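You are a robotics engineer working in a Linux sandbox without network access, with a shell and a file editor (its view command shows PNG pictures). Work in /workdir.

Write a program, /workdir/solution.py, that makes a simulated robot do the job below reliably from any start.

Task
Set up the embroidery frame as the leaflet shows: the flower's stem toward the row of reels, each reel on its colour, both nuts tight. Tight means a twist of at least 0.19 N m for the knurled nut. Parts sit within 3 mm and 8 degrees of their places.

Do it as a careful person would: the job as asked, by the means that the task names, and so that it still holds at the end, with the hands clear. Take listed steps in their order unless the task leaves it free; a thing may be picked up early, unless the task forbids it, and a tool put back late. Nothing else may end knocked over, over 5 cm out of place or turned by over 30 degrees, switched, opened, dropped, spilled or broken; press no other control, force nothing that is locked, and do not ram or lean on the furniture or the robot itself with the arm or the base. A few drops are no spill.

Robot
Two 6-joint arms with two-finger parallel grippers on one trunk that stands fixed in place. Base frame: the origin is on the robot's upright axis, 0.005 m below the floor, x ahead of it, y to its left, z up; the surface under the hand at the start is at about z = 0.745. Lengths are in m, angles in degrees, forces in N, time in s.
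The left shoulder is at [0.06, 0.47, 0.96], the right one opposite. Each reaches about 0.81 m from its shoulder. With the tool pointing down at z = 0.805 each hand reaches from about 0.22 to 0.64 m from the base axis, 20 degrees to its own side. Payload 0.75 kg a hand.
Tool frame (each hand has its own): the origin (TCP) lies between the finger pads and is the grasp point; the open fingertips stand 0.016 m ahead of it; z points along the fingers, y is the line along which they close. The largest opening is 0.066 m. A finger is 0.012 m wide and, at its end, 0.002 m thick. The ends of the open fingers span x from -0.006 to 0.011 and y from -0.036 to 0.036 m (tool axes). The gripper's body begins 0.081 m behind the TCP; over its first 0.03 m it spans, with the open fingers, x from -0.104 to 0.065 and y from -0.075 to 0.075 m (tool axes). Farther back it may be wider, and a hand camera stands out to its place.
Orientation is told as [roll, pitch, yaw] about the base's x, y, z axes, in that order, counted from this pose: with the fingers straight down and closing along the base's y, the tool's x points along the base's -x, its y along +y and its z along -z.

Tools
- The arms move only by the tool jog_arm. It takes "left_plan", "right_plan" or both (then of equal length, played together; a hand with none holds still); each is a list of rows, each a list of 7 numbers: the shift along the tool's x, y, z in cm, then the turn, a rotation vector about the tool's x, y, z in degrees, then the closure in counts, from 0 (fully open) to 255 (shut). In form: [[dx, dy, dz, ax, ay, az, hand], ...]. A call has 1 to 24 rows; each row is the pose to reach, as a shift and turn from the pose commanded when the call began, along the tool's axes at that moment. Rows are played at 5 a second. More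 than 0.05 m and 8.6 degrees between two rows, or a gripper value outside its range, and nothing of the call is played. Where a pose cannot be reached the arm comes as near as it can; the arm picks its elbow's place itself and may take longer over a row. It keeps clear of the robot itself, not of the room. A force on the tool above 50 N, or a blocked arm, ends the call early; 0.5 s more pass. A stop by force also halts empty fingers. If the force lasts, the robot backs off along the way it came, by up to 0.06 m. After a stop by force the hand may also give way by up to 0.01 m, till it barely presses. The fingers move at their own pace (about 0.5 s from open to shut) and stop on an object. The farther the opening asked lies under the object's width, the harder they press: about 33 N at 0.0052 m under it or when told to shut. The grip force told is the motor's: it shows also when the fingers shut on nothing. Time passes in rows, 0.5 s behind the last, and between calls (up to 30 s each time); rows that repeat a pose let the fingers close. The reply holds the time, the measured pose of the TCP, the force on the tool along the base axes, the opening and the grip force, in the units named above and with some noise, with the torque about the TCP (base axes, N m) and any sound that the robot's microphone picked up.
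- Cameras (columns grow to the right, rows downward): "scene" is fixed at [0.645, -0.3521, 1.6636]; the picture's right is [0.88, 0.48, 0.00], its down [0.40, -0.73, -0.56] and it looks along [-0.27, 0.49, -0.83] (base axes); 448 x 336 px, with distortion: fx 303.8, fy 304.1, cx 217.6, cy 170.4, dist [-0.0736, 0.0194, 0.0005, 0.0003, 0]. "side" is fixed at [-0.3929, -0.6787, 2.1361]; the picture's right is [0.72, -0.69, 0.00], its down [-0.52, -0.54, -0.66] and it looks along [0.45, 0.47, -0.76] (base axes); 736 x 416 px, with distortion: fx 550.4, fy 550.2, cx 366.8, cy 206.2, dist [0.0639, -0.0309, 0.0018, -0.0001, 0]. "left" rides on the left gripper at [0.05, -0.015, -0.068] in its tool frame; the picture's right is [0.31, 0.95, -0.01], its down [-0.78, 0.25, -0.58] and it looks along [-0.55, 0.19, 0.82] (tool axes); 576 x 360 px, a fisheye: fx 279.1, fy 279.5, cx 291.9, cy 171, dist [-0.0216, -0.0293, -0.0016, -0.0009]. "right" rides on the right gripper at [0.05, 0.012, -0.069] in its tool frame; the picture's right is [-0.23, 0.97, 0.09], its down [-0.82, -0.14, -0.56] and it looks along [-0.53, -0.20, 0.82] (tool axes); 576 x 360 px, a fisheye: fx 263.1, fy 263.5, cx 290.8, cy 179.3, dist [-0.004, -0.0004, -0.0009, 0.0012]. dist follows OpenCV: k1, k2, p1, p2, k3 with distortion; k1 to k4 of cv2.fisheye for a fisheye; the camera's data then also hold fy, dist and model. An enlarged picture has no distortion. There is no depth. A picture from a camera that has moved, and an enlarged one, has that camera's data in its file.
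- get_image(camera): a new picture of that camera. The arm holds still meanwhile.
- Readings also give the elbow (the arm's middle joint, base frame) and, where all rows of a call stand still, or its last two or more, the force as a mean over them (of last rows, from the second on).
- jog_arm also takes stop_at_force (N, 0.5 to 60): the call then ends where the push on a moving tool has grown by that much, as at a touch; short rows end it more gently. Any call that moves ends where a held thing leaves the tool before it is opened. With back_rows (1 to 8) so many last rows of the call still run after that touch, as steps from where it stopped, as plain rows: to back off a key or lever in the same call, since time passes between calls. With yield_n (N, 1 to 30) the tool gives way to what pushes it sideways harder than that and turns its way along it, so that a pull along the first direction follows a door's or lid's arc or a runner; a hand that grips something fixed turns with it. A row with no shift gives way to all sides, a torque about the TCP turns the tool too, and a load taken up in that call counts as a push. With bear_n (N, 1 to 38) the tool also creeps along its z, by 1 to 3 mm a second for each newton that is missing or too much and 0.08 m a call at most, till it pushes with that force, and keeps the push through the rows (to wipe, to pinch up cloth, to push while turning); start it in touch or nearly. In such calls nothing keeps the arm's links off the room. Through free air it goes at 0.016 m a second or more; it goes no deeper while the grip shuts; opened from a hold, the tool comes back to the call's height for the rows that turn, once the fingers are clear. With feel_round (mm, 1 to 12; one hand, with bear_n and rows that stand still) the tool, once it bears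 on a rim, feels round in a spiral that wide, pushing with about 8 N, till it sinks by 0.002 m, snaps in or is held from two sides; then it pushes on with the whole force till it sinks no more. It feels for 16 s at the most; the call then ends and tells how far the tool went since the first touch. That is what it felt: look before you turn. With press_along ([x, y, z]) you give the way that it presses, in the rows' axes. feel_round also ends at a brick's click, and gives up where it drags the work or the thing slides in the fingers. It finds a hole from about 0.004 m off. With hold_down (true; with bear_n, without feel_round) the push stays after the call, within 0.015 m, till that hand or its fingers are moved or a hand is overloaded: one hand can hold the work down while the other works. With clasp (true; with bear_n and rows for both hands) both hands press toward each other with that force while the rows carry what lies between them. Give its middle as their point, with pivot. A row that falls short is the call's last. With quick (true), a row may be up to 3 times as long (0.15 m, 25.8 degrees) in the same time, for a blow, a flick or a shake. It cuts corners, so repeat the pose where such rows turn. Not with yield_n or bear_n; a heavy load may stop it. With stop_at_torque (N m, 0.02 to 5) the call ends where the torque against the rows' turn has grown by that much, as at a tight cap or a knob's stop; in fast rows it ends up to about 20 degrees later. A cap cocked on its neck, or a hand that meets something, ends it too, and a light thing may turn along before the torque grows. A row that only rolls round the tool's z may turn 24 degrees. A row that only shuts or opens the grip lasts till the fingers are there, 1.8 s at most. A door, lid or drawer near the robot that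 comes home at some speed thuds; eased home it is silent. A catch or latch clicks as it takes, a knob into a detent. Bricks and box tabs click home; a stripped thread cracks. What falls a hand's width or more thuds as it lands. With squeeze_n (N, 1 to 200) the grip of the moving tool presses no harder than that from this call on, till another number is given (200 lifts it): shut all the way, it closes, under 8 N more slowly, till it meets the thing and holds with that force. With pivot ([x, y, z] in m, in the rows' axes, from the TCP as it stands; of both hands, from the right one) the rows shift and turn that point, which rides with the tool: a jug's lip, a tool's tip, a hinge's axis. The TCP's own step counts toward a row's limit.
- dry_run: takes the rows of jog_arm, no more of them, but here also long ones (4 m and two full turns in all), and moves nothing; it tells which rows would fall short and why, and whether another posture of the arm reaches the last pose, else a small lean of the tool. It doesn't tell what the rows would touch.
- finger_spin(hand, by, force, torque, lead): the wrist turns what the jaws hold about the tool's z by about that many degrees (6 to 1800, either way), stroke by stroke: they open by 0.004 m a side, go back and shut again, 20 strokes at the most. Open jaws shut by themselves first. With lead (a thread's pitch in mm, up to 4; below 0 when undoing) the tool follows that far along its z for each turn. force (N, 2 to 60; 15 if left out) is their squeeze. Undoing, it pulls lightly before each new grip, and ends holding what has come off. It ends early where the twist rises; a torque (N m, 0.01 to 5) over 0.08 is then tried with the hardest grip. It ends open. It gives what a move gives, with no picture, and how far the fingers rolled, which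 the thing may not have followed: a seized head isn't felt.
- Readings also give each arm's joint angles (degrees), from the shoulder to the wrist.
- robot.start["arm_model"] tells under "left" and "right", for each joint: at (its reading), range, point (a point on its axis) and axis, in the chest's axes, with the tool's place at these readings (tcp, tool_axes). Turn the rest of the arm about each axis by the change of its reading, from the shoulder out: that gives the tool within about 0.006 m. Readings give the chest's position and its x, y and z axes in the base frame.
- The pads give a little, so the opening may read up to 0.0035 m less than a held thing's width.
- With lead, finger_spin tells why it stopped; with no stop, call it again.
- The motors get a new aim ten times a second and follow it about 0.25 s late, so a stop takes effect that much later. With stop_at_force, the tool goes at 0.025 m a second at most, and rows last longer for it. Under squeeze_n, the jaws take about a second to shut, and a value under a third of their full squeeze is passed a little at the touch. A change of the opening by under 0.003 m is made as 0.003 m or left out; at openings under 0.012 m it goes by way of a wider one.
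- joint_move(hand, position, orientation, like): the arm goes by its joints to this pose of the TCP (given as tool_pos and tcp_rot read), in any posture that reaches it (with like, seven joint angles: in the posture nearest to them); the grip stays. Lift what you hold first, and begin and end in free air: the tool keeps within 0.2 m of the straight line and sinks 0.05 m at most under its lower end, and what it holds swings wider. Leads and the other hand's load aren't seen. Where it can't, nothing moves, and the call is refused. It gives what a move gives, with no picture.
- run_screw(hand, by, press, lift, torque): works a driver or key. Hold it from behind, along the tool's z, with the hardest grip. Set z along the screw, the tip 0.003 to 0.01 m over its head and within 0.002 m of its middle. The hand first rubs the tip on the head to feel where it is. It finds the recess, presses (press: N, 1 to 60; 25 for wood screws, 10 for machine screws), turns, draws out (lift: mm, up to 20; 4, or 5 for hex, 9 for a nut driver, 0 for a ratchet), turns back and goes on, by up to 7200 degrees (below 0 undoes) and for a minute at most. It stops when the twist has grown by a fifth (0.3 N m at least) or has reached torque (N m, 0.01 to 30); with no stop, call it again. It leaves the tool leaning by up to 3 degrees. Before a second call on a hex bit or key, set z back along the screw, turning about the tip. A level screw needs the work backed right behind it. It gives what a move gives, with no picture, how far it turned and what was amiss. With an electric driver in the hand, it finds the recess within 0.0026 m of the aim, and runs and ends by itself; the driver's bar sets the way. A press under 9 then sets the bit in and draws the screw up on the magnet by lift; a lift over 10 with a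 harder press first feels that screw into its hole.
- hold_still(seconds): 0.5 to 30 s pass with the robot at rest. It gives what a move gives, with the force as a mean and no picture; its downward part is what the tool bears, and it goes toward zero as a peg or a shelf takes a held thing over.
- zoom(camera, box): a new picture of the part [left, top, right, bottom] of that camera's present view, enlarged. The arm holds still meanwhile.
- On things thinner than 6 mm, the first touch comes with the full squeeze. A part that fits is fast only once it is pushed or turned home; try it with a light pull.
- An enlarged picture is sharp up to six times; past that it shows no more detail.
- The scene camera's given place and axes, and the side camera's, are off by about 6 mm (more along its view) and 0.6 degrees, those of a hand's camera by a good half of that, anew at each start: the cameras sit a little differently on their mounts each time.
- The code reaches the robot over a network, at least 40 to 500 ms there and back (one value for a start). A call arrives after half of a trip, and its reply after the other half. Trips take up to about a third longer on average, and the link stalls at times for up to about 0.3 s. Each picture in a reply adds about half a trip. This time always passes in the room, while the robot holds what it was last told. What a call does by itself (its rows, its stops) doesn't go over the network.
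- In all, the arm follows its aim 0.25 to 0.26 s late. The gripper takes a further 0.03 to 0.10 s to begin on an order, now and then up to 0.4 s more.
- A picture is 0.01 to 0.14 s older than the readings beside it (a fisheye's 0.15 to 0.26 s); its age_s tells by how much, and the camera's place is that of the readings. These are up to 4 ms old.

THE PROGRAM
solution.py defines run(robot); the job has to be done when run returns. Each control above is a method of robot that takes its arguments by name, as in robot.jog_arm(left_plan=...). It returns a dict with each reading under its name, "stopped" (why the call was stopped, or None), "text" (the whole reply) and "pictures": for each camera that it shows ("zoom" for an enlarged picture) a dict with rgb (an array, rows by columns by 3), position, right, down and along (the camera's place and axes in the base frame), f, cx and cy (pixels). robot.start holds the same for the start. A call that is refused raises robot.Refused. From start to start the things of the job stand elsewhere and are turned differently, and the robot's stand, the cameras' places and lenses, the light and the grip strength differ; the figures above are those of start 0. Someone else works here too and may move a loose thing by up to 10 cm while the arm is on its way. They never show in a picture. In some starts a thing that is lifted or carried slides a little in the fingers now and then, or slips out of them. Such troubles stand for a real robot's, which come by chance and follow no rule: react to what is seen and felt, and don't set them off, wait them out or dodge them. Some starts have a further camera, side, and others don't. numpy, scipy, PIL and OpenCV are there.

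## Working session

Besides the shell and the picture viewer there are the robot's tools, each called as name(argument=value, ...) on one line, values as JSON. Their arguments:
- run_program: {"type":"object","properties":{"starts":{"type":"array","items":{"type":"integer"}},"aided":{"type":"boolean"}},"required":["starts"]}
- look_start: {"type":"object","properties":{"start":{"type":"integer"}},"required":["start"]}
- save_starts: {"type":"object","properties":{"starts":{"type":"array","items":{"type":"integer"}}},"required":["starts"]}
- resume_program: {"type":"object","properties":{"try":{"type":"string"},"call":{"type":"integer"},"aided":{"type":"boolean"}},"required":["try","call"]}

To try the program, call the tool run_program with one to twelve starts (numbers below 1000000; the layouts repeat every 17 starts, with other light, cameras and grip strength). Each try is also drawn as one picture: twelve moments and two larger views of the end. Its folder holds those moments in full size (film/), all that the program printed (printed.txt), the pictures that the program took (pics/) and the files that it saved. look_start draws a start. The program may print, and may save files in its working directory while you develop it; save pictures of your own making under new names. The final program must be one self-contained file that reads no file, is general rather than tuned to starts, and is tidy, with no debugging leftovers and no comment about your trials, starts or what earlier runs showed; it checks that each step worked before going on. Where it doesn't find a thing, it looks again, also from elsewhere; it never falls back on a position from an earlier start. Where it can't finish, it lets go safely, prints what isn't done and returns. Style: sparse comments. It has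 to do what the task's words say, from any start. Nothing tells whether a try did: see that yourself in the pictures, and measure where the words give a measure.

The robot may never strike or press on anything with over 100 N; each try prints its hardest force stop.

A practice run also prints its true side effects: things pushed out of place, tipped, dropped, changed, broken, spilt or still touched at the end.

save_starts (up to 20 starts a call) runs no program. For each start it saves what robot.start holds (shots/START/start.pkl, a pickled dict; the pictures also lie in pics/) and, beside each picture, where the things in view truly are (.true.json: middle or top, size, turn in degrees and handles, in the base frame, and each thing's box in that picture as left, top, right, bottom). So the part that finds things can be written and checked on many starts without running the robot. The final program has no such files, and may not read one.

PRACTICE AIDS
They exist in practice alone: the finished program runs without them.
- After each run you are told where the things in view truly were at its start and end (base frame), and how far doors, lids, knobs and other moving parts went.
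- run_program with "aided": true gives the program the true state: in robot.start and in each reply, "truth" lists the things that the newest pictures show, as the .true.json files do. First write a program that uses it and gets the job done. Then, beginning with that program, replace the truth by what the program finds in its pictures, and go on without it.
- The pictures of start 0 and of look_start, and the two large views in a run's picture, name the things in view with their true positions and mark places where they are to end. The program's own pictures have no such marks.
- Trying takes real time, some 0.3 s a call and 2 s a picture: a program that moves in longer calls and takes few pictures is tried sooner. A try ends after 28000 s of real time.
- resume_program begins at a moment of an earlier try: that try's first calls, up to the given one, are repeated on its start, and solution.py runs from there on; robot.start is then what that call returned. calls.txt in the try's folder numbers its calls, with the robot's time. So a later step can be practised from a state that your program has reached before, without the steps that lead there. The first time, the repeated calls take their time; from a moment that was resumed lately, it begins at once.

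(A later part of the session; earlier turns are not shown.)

View /workdir/pics/show.png

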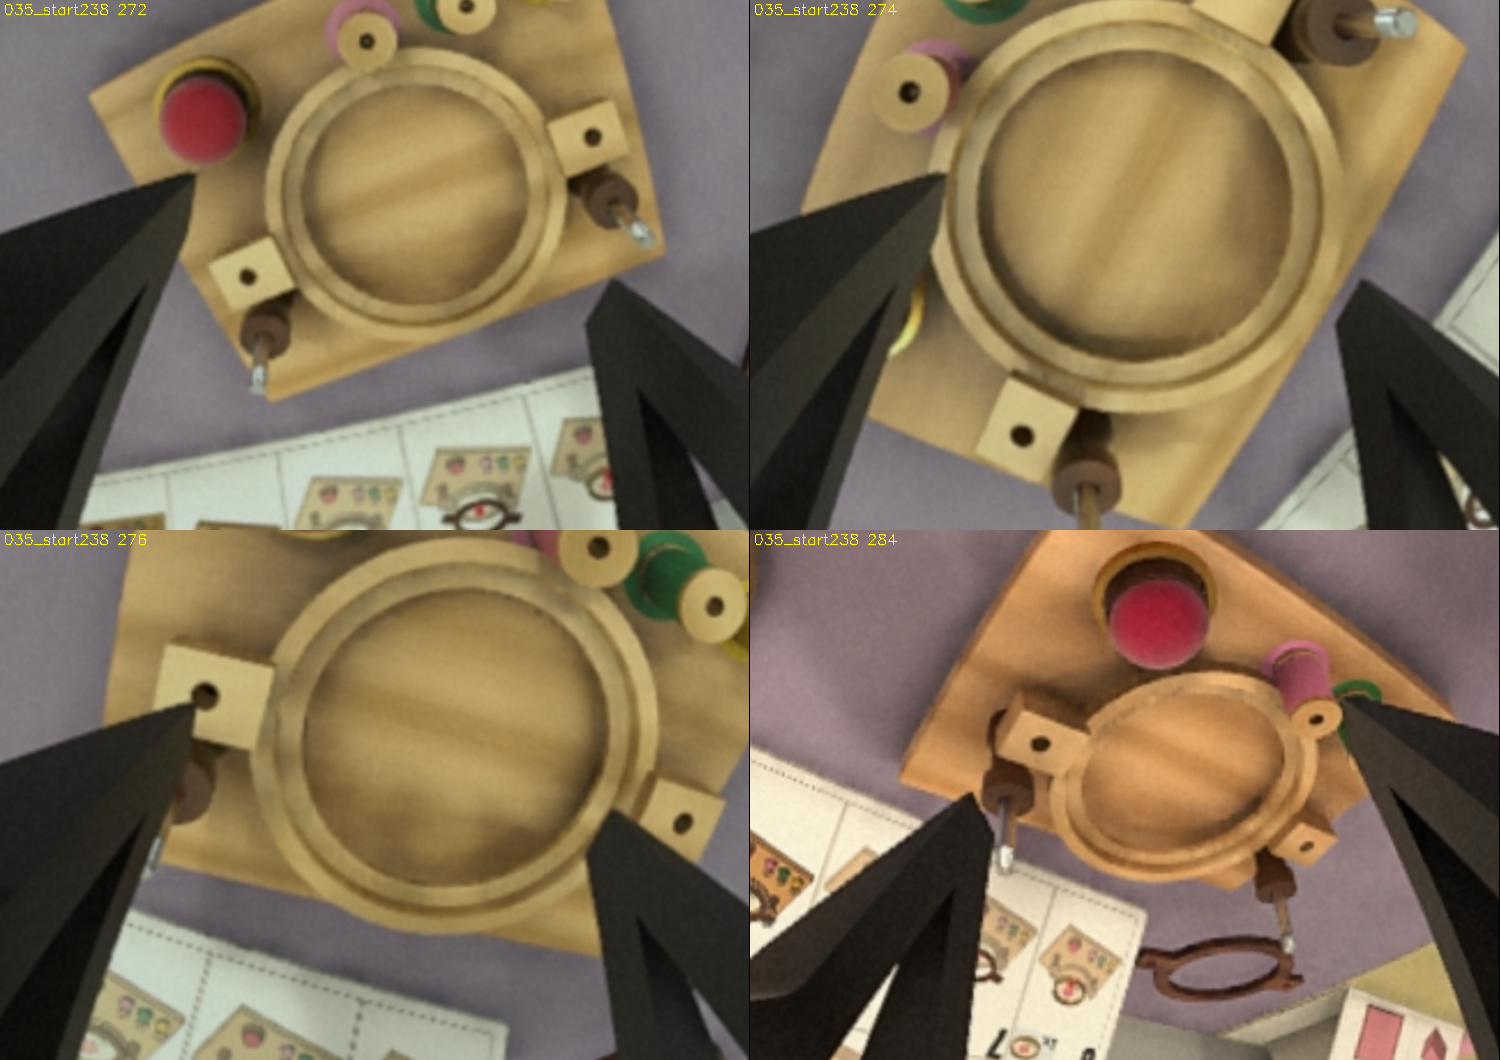

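```bash
cd /workdir && cat src/h_plan.py src/e_world.py
```

```text
# ---------------------------------------------------------------- planning

PAD = np.array([3.3, 0, 12]) * MM
CRUISE, FAR, STRETCH, NOTCH = .16, .06, .585, 7.5 * DEG
TILTS = np.array([0, 9, 18, 26, 33, 40, -9, -18, -26, -33]) * DEG
# For each kind: how high above its foot the fingertips end (mm), and into how many equal turns its places divide.
HOLDS = {'cushion': (10.5, 24), 'post': (37.5, 24), 'nut': (3, 24), **dict.fromkeys(FLOSS, (19, 24)),
         'cradle': (5.3, 2), 'ring': (1.8, 2), 'hoop': (8.6, 1)}
WALLS = {'cradle': (66, 74), 'ring': (59, 74), 'hoop': (57, 64)}

Grasp = collections.namedtuple('Grasp', 'tool width cost')
Carry = collections.namedtuple('Carry', 'cost hand grasp source goal')


def grasps(kind, scale):
    """Ways to hold a part, as poses of the tool in the part's frame."""
    def pinch(x, angle, yaw, tip, width, cost):
        for tilt in TILTS:
            z = tip * scale + 3.7 * np.cos(tilt) + 5 * abs(np.sin(tilt))
            pad = PAD * [.25, 1, 1] if kind == 'nut' and not tilt else PAD
            tool = pose(R=rot_z(angle * DEG)) @ tool_pose([x * scale * MM, 0, z * MM], yaw * DEG, tilt) @ pose(-pad)
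            yield Grasp(tool, width * scale * MM, cost + (tilt / (30 * DEG)) ** 2)

    tip = HOLDS[kind][0]
    if kind not in WALLS:
        return list(pinch(0, 0, 0, tip, 2 * RADIUS[kind], 0))
    inner, outer = WALLS[kind]
    angles = range(0, 360, 15) if kind == 'hoop' else range(30, 151, 15)
    return [grasp for angle in angles for yaw in (-90, 90)
            for grasp in pinch((inner + outer) / 2, angle, yaw, tip, outer - inner, 0)]


def tumbling_grasps(kind, scale):
    """Ways to hold a fallen part: by its middle to tip it by a quarter turn; by or near its ends to get it clear."""
    height, width = HEIGHT[kind] * MM * scale, 2 * RADIUS[kind] * MM * scale
    middles = {'nut': (.45, .65), 'cushion': (.4,)}.get(kind, (.5,))
    ends = [pose(UP * height / 2, rot([side * 90 * DEG, 0, 0])) for side in (-1, 1)]
    sides = [tool_pose(UP * height * middle, 0, (tilt + 90 * k) * DEG)
             for middle in middles for tilt in (-18, 0, 22, 46, 50, 54) for k in range(4)]
    necks = [tool_pose(UP * (height / 2 + side * max(height - width, 0)), 0, tilt * DEG)
             for side in (-.7, .7) for tilt in (90, 270)]
    return [Grasp(T @ pose(-PAD), span, cost)
            for tools, span, cost in ((sides, width, 0), (ends, height, 1), (necks, width, 1.5)) for T in tools]


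def turns(T, count):
    return [T @ pose(R=rot_z(2 * np.pi * k / count)) for k in range(count)]


def strain(q):
    """The cost of a posture, infinite near the joints' limits and where the arm or wrist is straight."""
    _, shoulder, elbow, forearm, wrist, roll = q / DEG
    margins = ((elbow - 32) / 30, (150 - elbow) / 15, (68 - shoulder) / 8, (wrist - 14) / 20, (121 - wrist) / 12,
               (100 - abs(forearm)) / 60, (166 - abs(roll)) / 15)
    return np.inf if min(margins) < 0 else 1.5 * sum((1 - m) ** 2 for m in margins if m < 1) + (roll / 250) ** 2


def above(hand, T, height, stretch=STRETCH):
    """A pose higher up, drawn toward the shoulder if the arm needs that."""
    T = raised(T, height)
    wrist = T[:3, 3] - T[:3, 2] * HAND_LENGTH - SHOULDER[hand]
    T[:2, 3] -= unit(wrist[:2]) * max(0, norm(wrist[:2]) - np.sqrt(max(stretch ** 2 - wrist[2] ** 2, .04)))
    return T


@functools.lru_cache(None)
def hull(opening):
    """Points over the hand, and the room that each needs."""
    points = [solid.skin(spacing) + [0, side * opening / 2, 0]
              for side in FINGERS for solid, spacing in zip(FINGERS[side], (.008, .016, .05, .05, .02))]
    points = np.vstack(points + [solid.skin(.025) for solid in LINKS[2]])
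    return points, MM + .11 * np.hypot(15.7 * MM - points[:, 2], .6 * points[:, 0])


def distances(obstacles, points):
    flat = points.reshape(-1, 3)
    least = np.full(len(flat), FAR)
    for solids, T, scale in obstacles:
        local = apply(inverse(T), flat) / scale
        for solid in solids:
            offset = local - solid.middle
            near = np.flatnonzero(np.einsum('ij,ij->i', offset, offset) < (solid.reach + FAR) ** 2)
            if len(near):
                least[near] = np.minimum(least[near], solid.distance(local[near]) * scale)
    return least.reshape(points.shape[:-1])


class Planner:
    def __init__(self, world):
        self.world = world

    def obstacles(self, without=None):
        world = self.world
        bodies = [body for body in world.bodies if body.known and body is not without]
        return ([(body.solids, world.pose(body), world.size(body)) for body in bodies] + [(PLATFORM, np.eye(4), 1.)]
                + [(WALL, world.pose(body), 1.) for body in bodies if body.kind == 'leaflet'])

    def on_mat(self, points):
        cell = np.clip(np.round((points[..., :2] - AREA[0]) / CELL), 0, np.array(CELLS.shape[1::-1]) - 1).astype(int)
        return self.world.mat[cell[..., 1], cell[..., 0]]

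    def crowding(self, tools, opening, obstacles):
        """The cost of each pose of the hand for coming near things, or low over what is not the mat."""
        skin, room = hull(round(opening, 3))
        points = np.array([apply(T, skin) for T in tools])
        height = points[..., 2] - self.world.table
        free = distances(obstacles, points)
        ratio = (np.minimum(free, height) / room).min(1)
        strange = (height < .15) & (free == FAR) & ~self.on_mat(points)
        return np.where(ratio < .6, np.inf, 3 * np.maximum(1.7 - ratio, 0) ** 2) + 2 * strange.mean(1)

    def stances(self, hand, body, T, ways):
        """For each grasp, the least cost of holding a part at a place, and the turn of the part that has it."""
        options = turns(T, HOLDS[body.kind][1])
        tools = np.array(options)[None] @ np.array([grasp.tool for grasp in ways])[:, None]
        back, offset = inverse(self.world.footing(hand)), self.world.x[self.world.offset[hand]]
        lift = pose(UP * (.095 if body.kind == 'post' and T[2, 3] > self.world.table + .01 else .035))
        cost = np.array([[strain(joints_for(hand, back @ lift @ tool) - offset) if tool[2, 2] < -.55 else np.inf
                          for tool in row] for row in tools])
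        obstacles = self.obstacles(body) + [(body.solids, T, self.world.scale)]
        for width in {grasp.width for grasp in ways}:
            able = np.isfinite(cost) & [[grasp.width == width] for grasp in ways]
            if able.any():
                cost[able] += [strain(joints_for(hand, back @ tool) - offset) for tool in tools[able]]
                cost[able] = cost[able] / 2 + self.crowding(tools[able], width + .012, obstacles)
        return cost.min(1), [options[k] for k in cost.argmin(1)]

    def resting_places(self, body, tips=0):
        """Free spots, on the mat or the base's board, that both arms may reach or that one reaches with ease."""
        world, wide = self.world, body.kind in WALLS
        radius = max(RADIUS[body.kind], HEIGHT[body.kind] / 2 * tips) * MM * world.scale
        spots = level(CELLS.reshape(-1, 2), world.table)
        on_board = (np.abs(apply(inverse(world.pose(world.base)), spots)[:, :2]) < np.array([.115, .093])
                    * world.scale - radius).all(1) & (not wide and not quarters(world.pose(body)))
        borne = self.on_mat(spots[:, None, :2] + np.vstack([circle(radius + .015, 12), circle(radius / 2, 4)]))
        spots[on_board, 2] += BOARD_TOP * MM * world.scale
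        spots = spots[on_board | (borne.mean(1) > .9)]
        column = np.vstack([level(circle(radius, int(radius / .004)), z) for z in (.008, .03, .06)])
        obstacles = [(solids[1:] if solids is world.base.solids else solids, T, scale)
                     for solids, T, scale in self.obstacles(body)]
        free = distances(obstacles, spots[:, None] + column).min(1)
        low = spots[:, 2] == world.table
        board = [(world.base.solids[:1], world.pose(world.base), world.scale)]
        free[low] = np.minimum(free[low], distances(board, spots[low, None] + column).min(1))
        spots, free = spots[free > .012], free[free > .012]
        reach = np.array([norm(spots[:, :2] - SHOULDER[hand][:2]) for hand in HANDS])
        chosen = []
        for cost, count in ((reach.max(0), 8), (np.abs(reach[0] - .45), 11), (np.abs(reach[1] - .45), 14)):
            for k in np.argsort(cost - np.minimum(free, .035) + np.maximum(.3 - spots[:, 0], 0)):
                if len(chosen) < count and all(norm(spots[k] - other) > .035 for other in chosen):
                    chosen.append(spots[k])
        places = [T @ tipped(body.kind, tips, world.scale)
                  for spot in chosen for T in turns(pose(spot), 7 if wide or tips else 1)]
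        skin = np.vstack([solid.skin(.01) for solid in body.solids]) * world.scale
        return [T for T in places if not wide or distances(obstacles + board, apply(T, skin)).min() > .01]

    def carry(self, body, goal):
        """The next carry on a part's way to its goal, and whether it ends there. A fallen part is first stood up."""
        fallen = quarters(self.world.pose(body)) > 0
        ways = (tumbling_grasps if fallen else grasps)(body.kind, self.world.scale)
        own = np.array([grasp.cost for grasp in ways])

        def best(starts, ends):
            totals = {hand: starts[hand][0] + ends[hand][0] + own for hand in HANDS}
            hand = min(HANDS, key=lambda h: totals[h].min())
            k = totals[hand].argmin()
            return Carry(totals[hand][k], hand, ways[k], starts[hand][1][k], ends[hand][1][k])

        def at(T):
            return {hand: self.stances(hand, body, T, ways) for hand in HANDS}

        start = at(self.world.pose(body))
        goals = [at(T) for T in (self.resting_places(body) if fallen else [])] or [at(goal)]
        first = min((best(start, end) for end in goals), key=lambda carry: carry.cost)
        cost, direct, detour = first.cost, not fallen, 3
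        for T in self.resting_places(body, int(fallen)) if cost > detour * (1 + fallen) else ():
            middle = at(T)
            leg = best(start, middle)
            total = detour + .7 * leg.cost + min(best(middle, end).cost for end in goals)
            if total < cost:
                cost, first, direct = total, leg, False
        if not np.isfinite(cost):
            raise Trouble(f'no arm can carry the {body.kind}')
        return first, direct

    def sweep(self, arm, nut, tool, sense):
        """By how many notches a hand can turn about a nut from a pose."""
        tools = [turned(tool, self.world.pose(nut)[:3, 3], sense * k * NOTCH) for k in range(42)]
        path = np.array([arm.solve(T) for T in tools])
        cost = self.crowding(tools, .038, self.obstacles()) + [strain(q) for q in path]
        able = (cost[1:] < cost[0] + 1.5) & (np.abs(np.diff(path, axis=0)).max(1) < 2.5 * NOTCH)
        return np.argmin(np.append(able, False))

    def stroke(self, arms, nut, seat):
        """The arm, the first pose about the nut's foot, and the notches of the longest stroke on a seated nut."""
        ways, options = grasps('nut', self.world.scale), []
        with self.world.trial():
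            self.world.put(nut, None, seat, np.zeros(6))
            for arm in arms:
                for grasp, cost, T in zip(ways, *self.stances(arm.hand, nut, seat, ways)):
                    if np.isfinite(cost):
                        tool = raised(T @ grasp.tool, MM)
                        back, on = (self.sweep(arm, nut, tool, sense) for sense in (1, -1))
                        first = pose(R=rot_z(back * NOTCH)) @ pose(-T[:3, 3]) @ tool
                        options.append(((back + on) / (5 + cost + grasp.cost), arm, first, back + on))
        if not any(option[0] for option in options):
            raise Trouble('no arm can turn the nut')
        return max(options, key=lambda option: option[0])[1:]

    def route(self, arm, goal, load=None):
        """A path of the joints to a pose, both at carrying height, that keeps clear of things and the other arm."""
        world, hand = self.world, arm.hand
        other, = set(HANDS) - {hand}
        obstacles = self.obstacles(load) + [(solids, T, 1.) for solids, T in world.links(other, world.pose(other))]
        obstacles.append(([box(-20, 30, -70, 70, -70, 16, BLACK)], world.pose(other), 1.))
        skin = hull(OPEN)[0]
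        if load:
            skin = np.vstack([skin] + [apply(inverse(arm.tool) @ world.pose(load), solid.skin(.02) * world.scale)
                                       for solid in load.solids])
        options = []
        for height, stretch in ((None, None), (.05, .53), (.08, .45), (.1, .38), (.18, .45)):
            vias = [arm.solve(above(hand, T, height, stretch)) for T in (arm.tool, goal)] if height else []
            stops = [arm.q] + [q for q in vias if np.isfinite(strain(q))] + [arm.solve(goal)]
            path = [q for a, b in zip(stops, stops[1:]) for q in swing(hand, a, b)]
            free = distances(obstacles, np.array([apply(world.tool_at(hand, q), skin) for q in path])).min(1)
            if free.min() >= min(.03, .8 * free[0], .8 * free[-1]) > 0:
                return path
            options.append((free.min(), path))
        free, path = max(options, key=lambda option: option[0])
        if free < .006:
            raise Trouble(f'the {hand} arm has no free way')
        return path

    def vantage(self, arm, point, distance, aside=0., steepness=80.):
        """A pose from which the hand's camera sees a point between the fingertips."""
        camera = self.world.mount[arm.hand][:3, 3]
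        sight = camera + unit(np.array([.008, 0, .016]) - camera) * distance
        toward = point - SHOULDER[arm.hand]
        options = []
        for turn, slope in itertools.product((aside, aside / 2, 0), range(35, 111, 5)):
            T = tool_pose(point, np.arctan2(toward[1], toward[0]) + turn * DEG, (63 - slope) * DEG) @ pose(-sight)
            cost = strain(arm.solve(T)) + ((slope - steepness) / 20) ** 2 + ((turn - aside) / 30) ** 2
            options.append((cost + (T[2, 3] < self.world.table + CRUISE) * 100, T))
        obstacles = self.obstacles() + [(BACK, pose(UP * self.world.table), 1.)]
        for cost, T in sorted(options, key=lambda option: option[0]):
            if cost < 100 and distances(obstacles, apply(T, hull(OPEN)[0])).min() > .04:
                return T
        return None


# ---------------------------------------------------------------- the estimate of the scene

AREA, CELL = np.array([[.1, -.75], [.95, .8]]), .01
CELLS = lattice(*AREA, CELL)


def spread(across, up, tilt, turn):
    """Standard deviations of a pose, from mm and degrees."""
    return np.array([across * MM, across * MM, up * MM, tilt * DEG, tilt * DEG, turn * DEG])


def adjoint(T):
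    A = np.zeros((6, 6))
    A[:3, :3] = A[3:, 3:] = T[:3, :3]
    A[:3, 3:] = np.cross(T[:3, 3], T[:3, :3].T).T
    return A


def gravity(hand, q):
    """Approximate torque of the arm's own weight on each joint."""
    points, axes, T = chain(hand, q)
    masses = ((.8, .3 * points[1] + .7 * points[2], 2), (.75, .38 * points[2] + .62 * points[3], 3),
              (1., points[3] + T[:3, 2] * .09, 6))
    lever = sum(mass * 9.8 * (centre - np.array(points)) * (np.arange(6) < joints)[:, None]
                for mass, centre, joints in masses)
    axes = np.array(axes)
    return lever[:, 0] * axes[:, 1] - lever[:, 1] * axes[:, 0]


def matched(scores):
    return [item for item, (share, count) in scores.items() if share > .38 and count >= 8]


class Body:
    """A part. Its parent is None (the table), the name of a hand, or the base."""

    def __init__(self, kind, slot):
        self.kind, self.slot, self.solids = kind, slot, SHAPES[kind]
        self.parent, self.local, self.missed = None, None, False
        self.mirages, self.places = [], []

    @property
    def known(self):
        return self.local is not None

    def looks(self, T):
        return FALLEN.get(self.kind, self.solids) if quarters(T) else self.solids


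class World:
    WOBBLE = spread(.35, .35, .08, .08)

    def __init__(self):
        self.x, self.P, self.random = np.zeros(0), np.zeros((0, 0)), np.random.default_rng(0)
        self.common = self._allot([.06, .012])
        self.cameras = {name: self._allot(spread(5, 10, .6, .6)) for name in ('scene', 'side')}
        self.cameras.update({hand: self._allot(spread(2.5, 5, .4, .4)) for hand in HANDS})
        self.stand = {hand: self._allot(spread(5, 3, .15, .05)) for hand in HANDS}
        self.offset = {hand: self._allot(np.array([1.5, 1, 1, 2.5, 2.5, 2.5]) * DEG) for hand in HANDS}
        self.flex = {hand: self._allot(np.array([0, .04, .08, .5, .5, 0]) * DEG) for hand in HANDS}
        self.wobble = {hand: self._allot(self.WOBBLE) for hand in HANDS}
        self.pads = {(hand, side): self._allot(spread(.35, .4, .3, .3)) for hand in HANDS for side in FINGERS}
        self.first_doubt = self.P.copy()
        kinds = ['base', 'leaflet', 'cradle', 'ring', 'hoop', 'cushion', *FLOSS, 'post', 'post', 'nut', 'nut']
        self.bodies = [Body(kind, self._allot(np.zeros(6))) for kind in kinds]
        self.base = self.bodies[0]
        self.read, self.joints, self.width, self.mount, self.gain = {}, {}, {}, {}, {}
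        self.pegs, self.anchored, self.mat = (), set(), np.zeros(CELLS.shape[:2], bool)

    @contextlib.contextmanager
    def trial(self):
        """Undoes the changes made within it, unless the function that it gives is called."""
        x, P, kept = self.x.copy(), self.P.copy(), []
        places = [(body.parent, body.local, body.missed) for body in self.bodies]
        yield lambda: kept.append(True) or True
        if not kept:
            self.x, self.P = x, P
            for body, place in zip(self.bodies, places):
                body.parent, body.local, body.missed = place

    def _allot(self, sigmas):
        slot = slice(len(self.x), len(self.x) + len(sigmas))
        self.x, self.P = np.pad(self.x, (0, len(sigmas))), np.pad(self.P, (0, len(sigmas)))
        self.loosen(slot, sigmas)
        return slot

    def loosen(self, slot, sigmas, frame=None):
        root = np.diag(sigmas) if frame is None else adjoint(frame) * sigmas
        self.P[slot, slot] += root @ root.T

    def forget(self, slot, sigmas, kept=0.):
        self.x[slot] *= kept
        self.P[slot] *= kept
        self.P[:, slot] *= kept
        self.loosen(slot, np.multiply(sigmas, np.sqrt(1 - kept * kept)))

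    @property
    def scale(self):
        return 1 + self.x[0]

    @property
    def table(self):
        return .743 + self.x[1]

    def size(self, body):
        return 1. if body.kind == 'leaflet' else self.scale

    def all(self, kind):
        return [body for body in self.bodies if body.kind == kind]

    def moved(self, hand, read, joints, width):
        if hand in self.read:
            self.forget(self.wobble[hand], self.WOBBLE, .95 * np.exp(-norm(joints - self.joints[hand]) / .5))
        self.read[hand], self.joints[hand], self.width[hand] = read, joints, width

    def footing(self, hand):
        return pose(SHOULDER[hand]) @ twist(self.x[self.stand[hand]]) @ pose(-SHOULDER[hand])

    def bend(self, hand, q):
        """By how much the joints' true angles exceed their readings."""
        return self.x[self.offset[hand]] + self.x[self.flex[hand]] * gravity(hand, q)

    def tool_at(self, hand, q):
        return self.footing(hand) @ forward(hand, q + self.bend(hand, q))

    def _linked(self, T, J, local, slot):
        T = T @ local @ twist(self.x[slot])
        J = J.copy()
        J[:, slot] = adjoint(T)
        return T, J

    def _frame(self, item):
        """The pose of the table (None), a hand or a body, and its derivative by the state."""
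        if isinstance(item, Body):
            local = item.local
            if isinstance(item.parent, Body):
                local = pose(local[:3, 3] * self.scale, local[:3, :3])
            T, J = self._frame(item.parent)
            if isinstance(item.parent, Body):
                J[:3, 0] += T[:3, :3] @ item.local[:3, 3]
            return self._linked(T, J, local, item.slot)
        J = np.zeros((6, len(self.x)))
        if item is None:
            J[2, 1] = 1
            return pose(UP * self.table), J
        q = self.joints[item]
        points, axes, _ = chain(item, q)
        J[:, self.offset[item]] = np.c_[np.cross(points, axes), axes].T
        J[:, self.flex[item]] = J[:, self.offset[item]] * gravity(item, q)
        J[:, self.stand[item]] = adjoint(pose(SHOULDER[item]))
        return self._linked(self.tool_at(item, q), J, inverse(forward(item, q)) @ self.read[item], self.wobble[item])

    def pose(self, item):
        return self._frame(item)[0]

    def _eye(self, shot):
        slot = self.cameras[shot.camera]
        if shot.camera in HANDS:
            return self._linked(*self._frame(shot.camera), self.mount[shot.camera], slot)
        return self._linked(np.eye(4), np.zeros((6, len(self.x))), shot.told, slot)

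    def eye(self, shot):
        return self._eye(shot)[0]

    def put(self, body, parent, T, sigmas):
        local = inverse(self.pose(parent)) @ T
        if isinstance(parent, Body):
            local[:3, 3] /= self.scale
        body.parent, body.local, body.missed = parent, local, False
        self.forget(body.slot, np.zeros(6))
        self.jolt(body, sigmas)

    def jolt(self, body, sigmas):
        """Allows for a body having moved, along the table's axes."""
        self.loosen(body.slot, sigmas, pose(R=self.pose(body)[:3, :3].T))

    def unlearn(self):
        """Doubts all that was learnt, except for what is on the base."""
        count = len(self.first_doubt)
        self.P[:count] = self.P[:, :count] = 0
        self.P[:count, :count] = self.first_doubt
        for slot in self.pads.values():
            self.x[slot] = 0
        self.anchored, self.base.missed = set(), True
        for body in self.bodies[1:]:
            body.mirages = []
            if body.parent is not self.base:
                body.parent = body.local = None

    def doubt(self, a, b, point):
        """The largest standard deviation of a's level position against b, at a point."""
        J = self._frame(a)[1] - self._frame(b)[1]
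        J = (J[:3] + np.cross(J[3:].T, point).T)[:2]
        return np.sqrt(np.linalg.eigvalsh(J @ self.P @ J.T)[-1])

    def scene(self, shot):
        """The things that a picture may show, their models in its frame, and their derivatives."""
        eye, J_eye = self._eye(shot)
        frames = [(body, self._frame(body)) for body in self.bodies if body.known]
        frames = [(body, body.looks(T), self.size(body), (T, J)) for body, (T, J) in frames]
        for hand in HANDS:
            T, J = self._frame(hand)
            frames += [(hand, solids, 1., self._linked(T, J, pose([0, side * self.width[hand] / 2, 0]),
                                                       self.pads[hand, side])) for side, solids in FINGERS.items()]
            frames += [(None, solids, 1., (link, J)) for solids, link in self.links(hand, T, hand != shot.camera)]
        frames.append((None, PLATFORM, 1., (np.eye(4), J_eye)))
        back = inverse(eye)
        A = adjoint(back)
        return ([item for item, *_ in frames], [(solids, back @ T, scale) for _, solids, scale, (T, _) in frames],
                [A @ (J - J_eye) for *_, (_, J) in frames])

    def in_sight(self, shot, body):
        """The share of a body that a camera can see."""
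        items, placed, _ = self.scene(shot)
        _, T, scale = placed[items.index(body)]
        P = apply(T, np.vstack([solid.skin(.01) for solid in body.solids]) * scale * .97)
        return np.mean(shot.shows(P, 10) & (cast(placed, unit(P))[2] == items.index(body)))

    def links(self, hand, tool, with_hand=True):
        q = self.joints[hand]
        points = chain(hand, q)[0]
        return [(LINKS[0], pose(points[1], rot_z(q[0]) @ rot_y(q[1]))),
                (LINKS[1], pose(points[2], rot_z(q[0]) @ rot_y(q[1] + q[2])))] + [(LINKS[2], tool)] * with_hand

    def _rows(self, shot, edges, items, placed, jacobians):
        H = np.zeros((len(edges.owner), len(self.x)))
        for i in set(edges.owner):
            k = edges.owner == i
            _, T, scale = placed[i]
            P = apply(T, edges.points[k] * scale)
            shifts = (shot.project(P[:, None] + np.eye(3) * 1e-5) - edges.pixels[k][:, None]) / 1e-5
            g = np.einsum('nij,nj->ni', shifts, edges.normals[k])
            H[k] = np.c_[g, np.cross(P, g)] @ jacobians[i]
            if isinstance(items[i], Body) and items[i].kind != 'leaflet':
                H[k, 0] += (g * (P - T[:3, 3])).sum(1) / scale
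        return H

    def shifted(self, shot, shift):
        """The state in which a camera sees the scene as if that were moved by shift."""
        x, eye, slot = self.x.copy(), self.eye(shot), self.cameras[shot.camera]
        T = twist(x[slot]) @ inverse(shift @ eye) @ eye
        x[slot] = np.r_[T[:3, 3], rotvec(T[:3, :3])]
        return x

    def fit(self, shot, chosen, limit=45, start=None):
        """Moves the state to fit the chosen things' edges; tells (share matched, points) for each.

        Edges are sought up to limit pixels from where they are in the starting state.
        """
        prior, shrink = self.x, 1.
        self.x = prior if start is None else start
        while True:
            items, placed, jacobians = self.scene(shot)
            edges = Edges(shot, placed, [i for i, item in enumerate(items) if item in chosen])
            if len(edges.owner) < 6:
                self.x = prior
                return {}
            H = self._rows(shot, edges, items, placed, jacobians)
            grain = np.hypot(.7, .15 * MM * shot.focal[0] / edges.range)
            slack = np.minimum(3 * np.sqrt(np.maximum((H @ self.P * H).sum(1), 0)), limit) * shrink
            offsets, strength = edges.search(shot, 3.5 * grain + slack)
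            offsets = offsets + (H @ (self.x - prior))[:, None]
            crowd = 1 + np.bincount(edges.owner)[edges.owner] / 40
            rows = np.arange(len(H))
            for part in (.5, .35, .25, .15, .1):
                sigma = np.maximum(grain, part * slack)
                miss = (offsets - (H @ (self.x - prior))[:, None]) / sigma[:, None]
                weights = strength / (1 + miss ** 2) ** 2
                best = weights.argmax(1)
                match = weights[rows, best]
                weighted = H.T * (match / sigma ** 2 / crowd)
                A = np.eye(len(prior)) + self.P @ (weighted @ H)
                self.x = prior + np.linalg.solve(A, self.P @ (weighted @ offsets[rows, best]))
            if shrink < 1 and (slack < 4 * grain).all():
                break
            shrink *= .5
        self.P = np.linalg.solve(A, self.P)
        self.P = (self.P + self.P.T) / 2
        match = match / np.clip(strength[rows, best] + edges.stark, .5, 1)
        lit = shot.sample(edges.pixels[None]).mean(-1)[0] > 48
        owner = np.where((match > .3) | lit | edges.stark, np.take([items.index(i) for i in items], edges.owner), -1)
        scores = {}
        for i in set(owner) - {-1}:
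            k = owner == i
            share = match[k].mean()
            if isinstance(items[i], Body):
                # The few edges that tell how a round thing is turned have to match as well.
                telling = np.abs(H[k, items[i].slot.stop - 1]) * edges.range[k] / shot.focal[0] > .006
                share = min(share, match[k][telling].mean() + .15) if telling.sum() > 3 else share
            scores[items[i]] = share, k.sum()
        return scores

    def settle(self, shot, chosen, tries, enough=1., limit=45):
        """The best of several fits, begun as far apart as the state is in doubt."""
        x, P, results = self.x, self.P, []
        root = np.linalg.cholesky(P + np.eye(len(x)) * 1e-12)
        for k in range(tries):
            self.x, self.P = x, P
            start = (max(results)[3] if k > 5 and k % 2 else x) + root @ self.random.normal(size=len(x))
            scores = self.fit(shot, chosen, min(limit, 14), start) if k else self.fit(shot, chosen, limit)
            shares, counts = np.reshape(list(scores.values()), (-1, 2)).T
            results.append(((shares - .25) @ counts, -k, scores, self.x, self.P))
            if shares @ counts >= enough * counts.sum():
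                break
        _, _, scores, self.x, self.P = max(results)
        return scores

    def observe(self, shot):
        """Takes in a picture, leaving out the things that it does not show where they should be."""
        chosen = [body for body in self.bodies if body.known and body.kind != 'leaflet']
        chosen += [shot.camera] if shot.camera in HANDS else []
        x, P = self.x, self.P
        scores = self.settle(shot, chosen, 5, .58)
        good = matched(scores)
        if len(good) < len(scores):
            start, self.x, self.P = self.x, x, P
            if good:
                scores.update(self.fit(shot, good, 5, start))
        return scores

    def track(self, shot):
        """Takes in a picture, following the base if that has been pushed along."""
        scores = self.observe(shot)
        share, count = scores.get(self.base, (0, 0))
        if share < .2 and count > 30:
            with self.trial() as keep:
                self.jolt(self.base, spread(6, 0, 0, 3))
                wider = self.observe(shot)
                if wider.get(self.base, (0, 0))[0] > .45:
                    keep()
                    return wider
        return scores
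```

```bash
cd /workdir && cat src/*.py > solution.py && python -c "import solution" && awk 'length>120{print FILENAME": "FNR": "length}' src/*.py; grep -n "truth\|open(\|pickle\|print(" solution.py; cat src/a_geom.py | sed -n 1,60p; df -h /workdir | tail -1
```

```text
2025:        print(f'Stopped: {trouble}.')
2029:    print('Not done: ' + ', '.join(left) + '.' if left else 'The frame is set up.')
"""Assembles the embroidery frame: reels, pincushion, posts, cradle, hoop, clamp ring, nuts.

Solid models of the parts and fingers are fitted to the edges in every picture. One Kalman
filter holds the parts' poses together with the errors of the arms and cameras.
"""
import collections
import contextlib
import functools
import itertools

import cv2
import numpy as np
from scipy.spatial.transform import Rotation

DEG = np.pi / 180
MM = 1e-3
HANDS = ('left', 'right')
UP = np.array([0., 0., 1.])
DOWN = np.diag([-1., 1., -1.])


# ---------------------------------------------------------------- geometry

def rot_z(a):
    c, s = np.cos(a), np.sin(a)
    return np.array([[c, -s, 0], [s, c, 0], [0, 0, 1.]])


def rot_y(a):
    c, s = np.cos(a), np.sin(a)
    return np.array([[c, 0, s], [0, 1., 0], [-s, 0, c]])


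def rot(vector):
    return cv2.Rodrigues(np.array(vector, float))[0]


def rotvec(R):
    return Rotation.from_matrix(R).as_rotvec()


def pose(p=(0, 0, 0), R=None):
    T = np.eye(4)
    T[:3, 3] = p
    if R is not None:
        T[:3, :3] = R
    return T


def twist(v):
    return pose(v[:3], rot(v[3:]))


def inverse(T):
    return pose(-T[:3, :3].T @ T[:3, 3], T[:3, :3].T)


def apply(T, points):
    return np.asarray(points, float) @ T[:3, :3].T + T[:3, 3]

/dev/vda        252G   18G   64G  22% /
```

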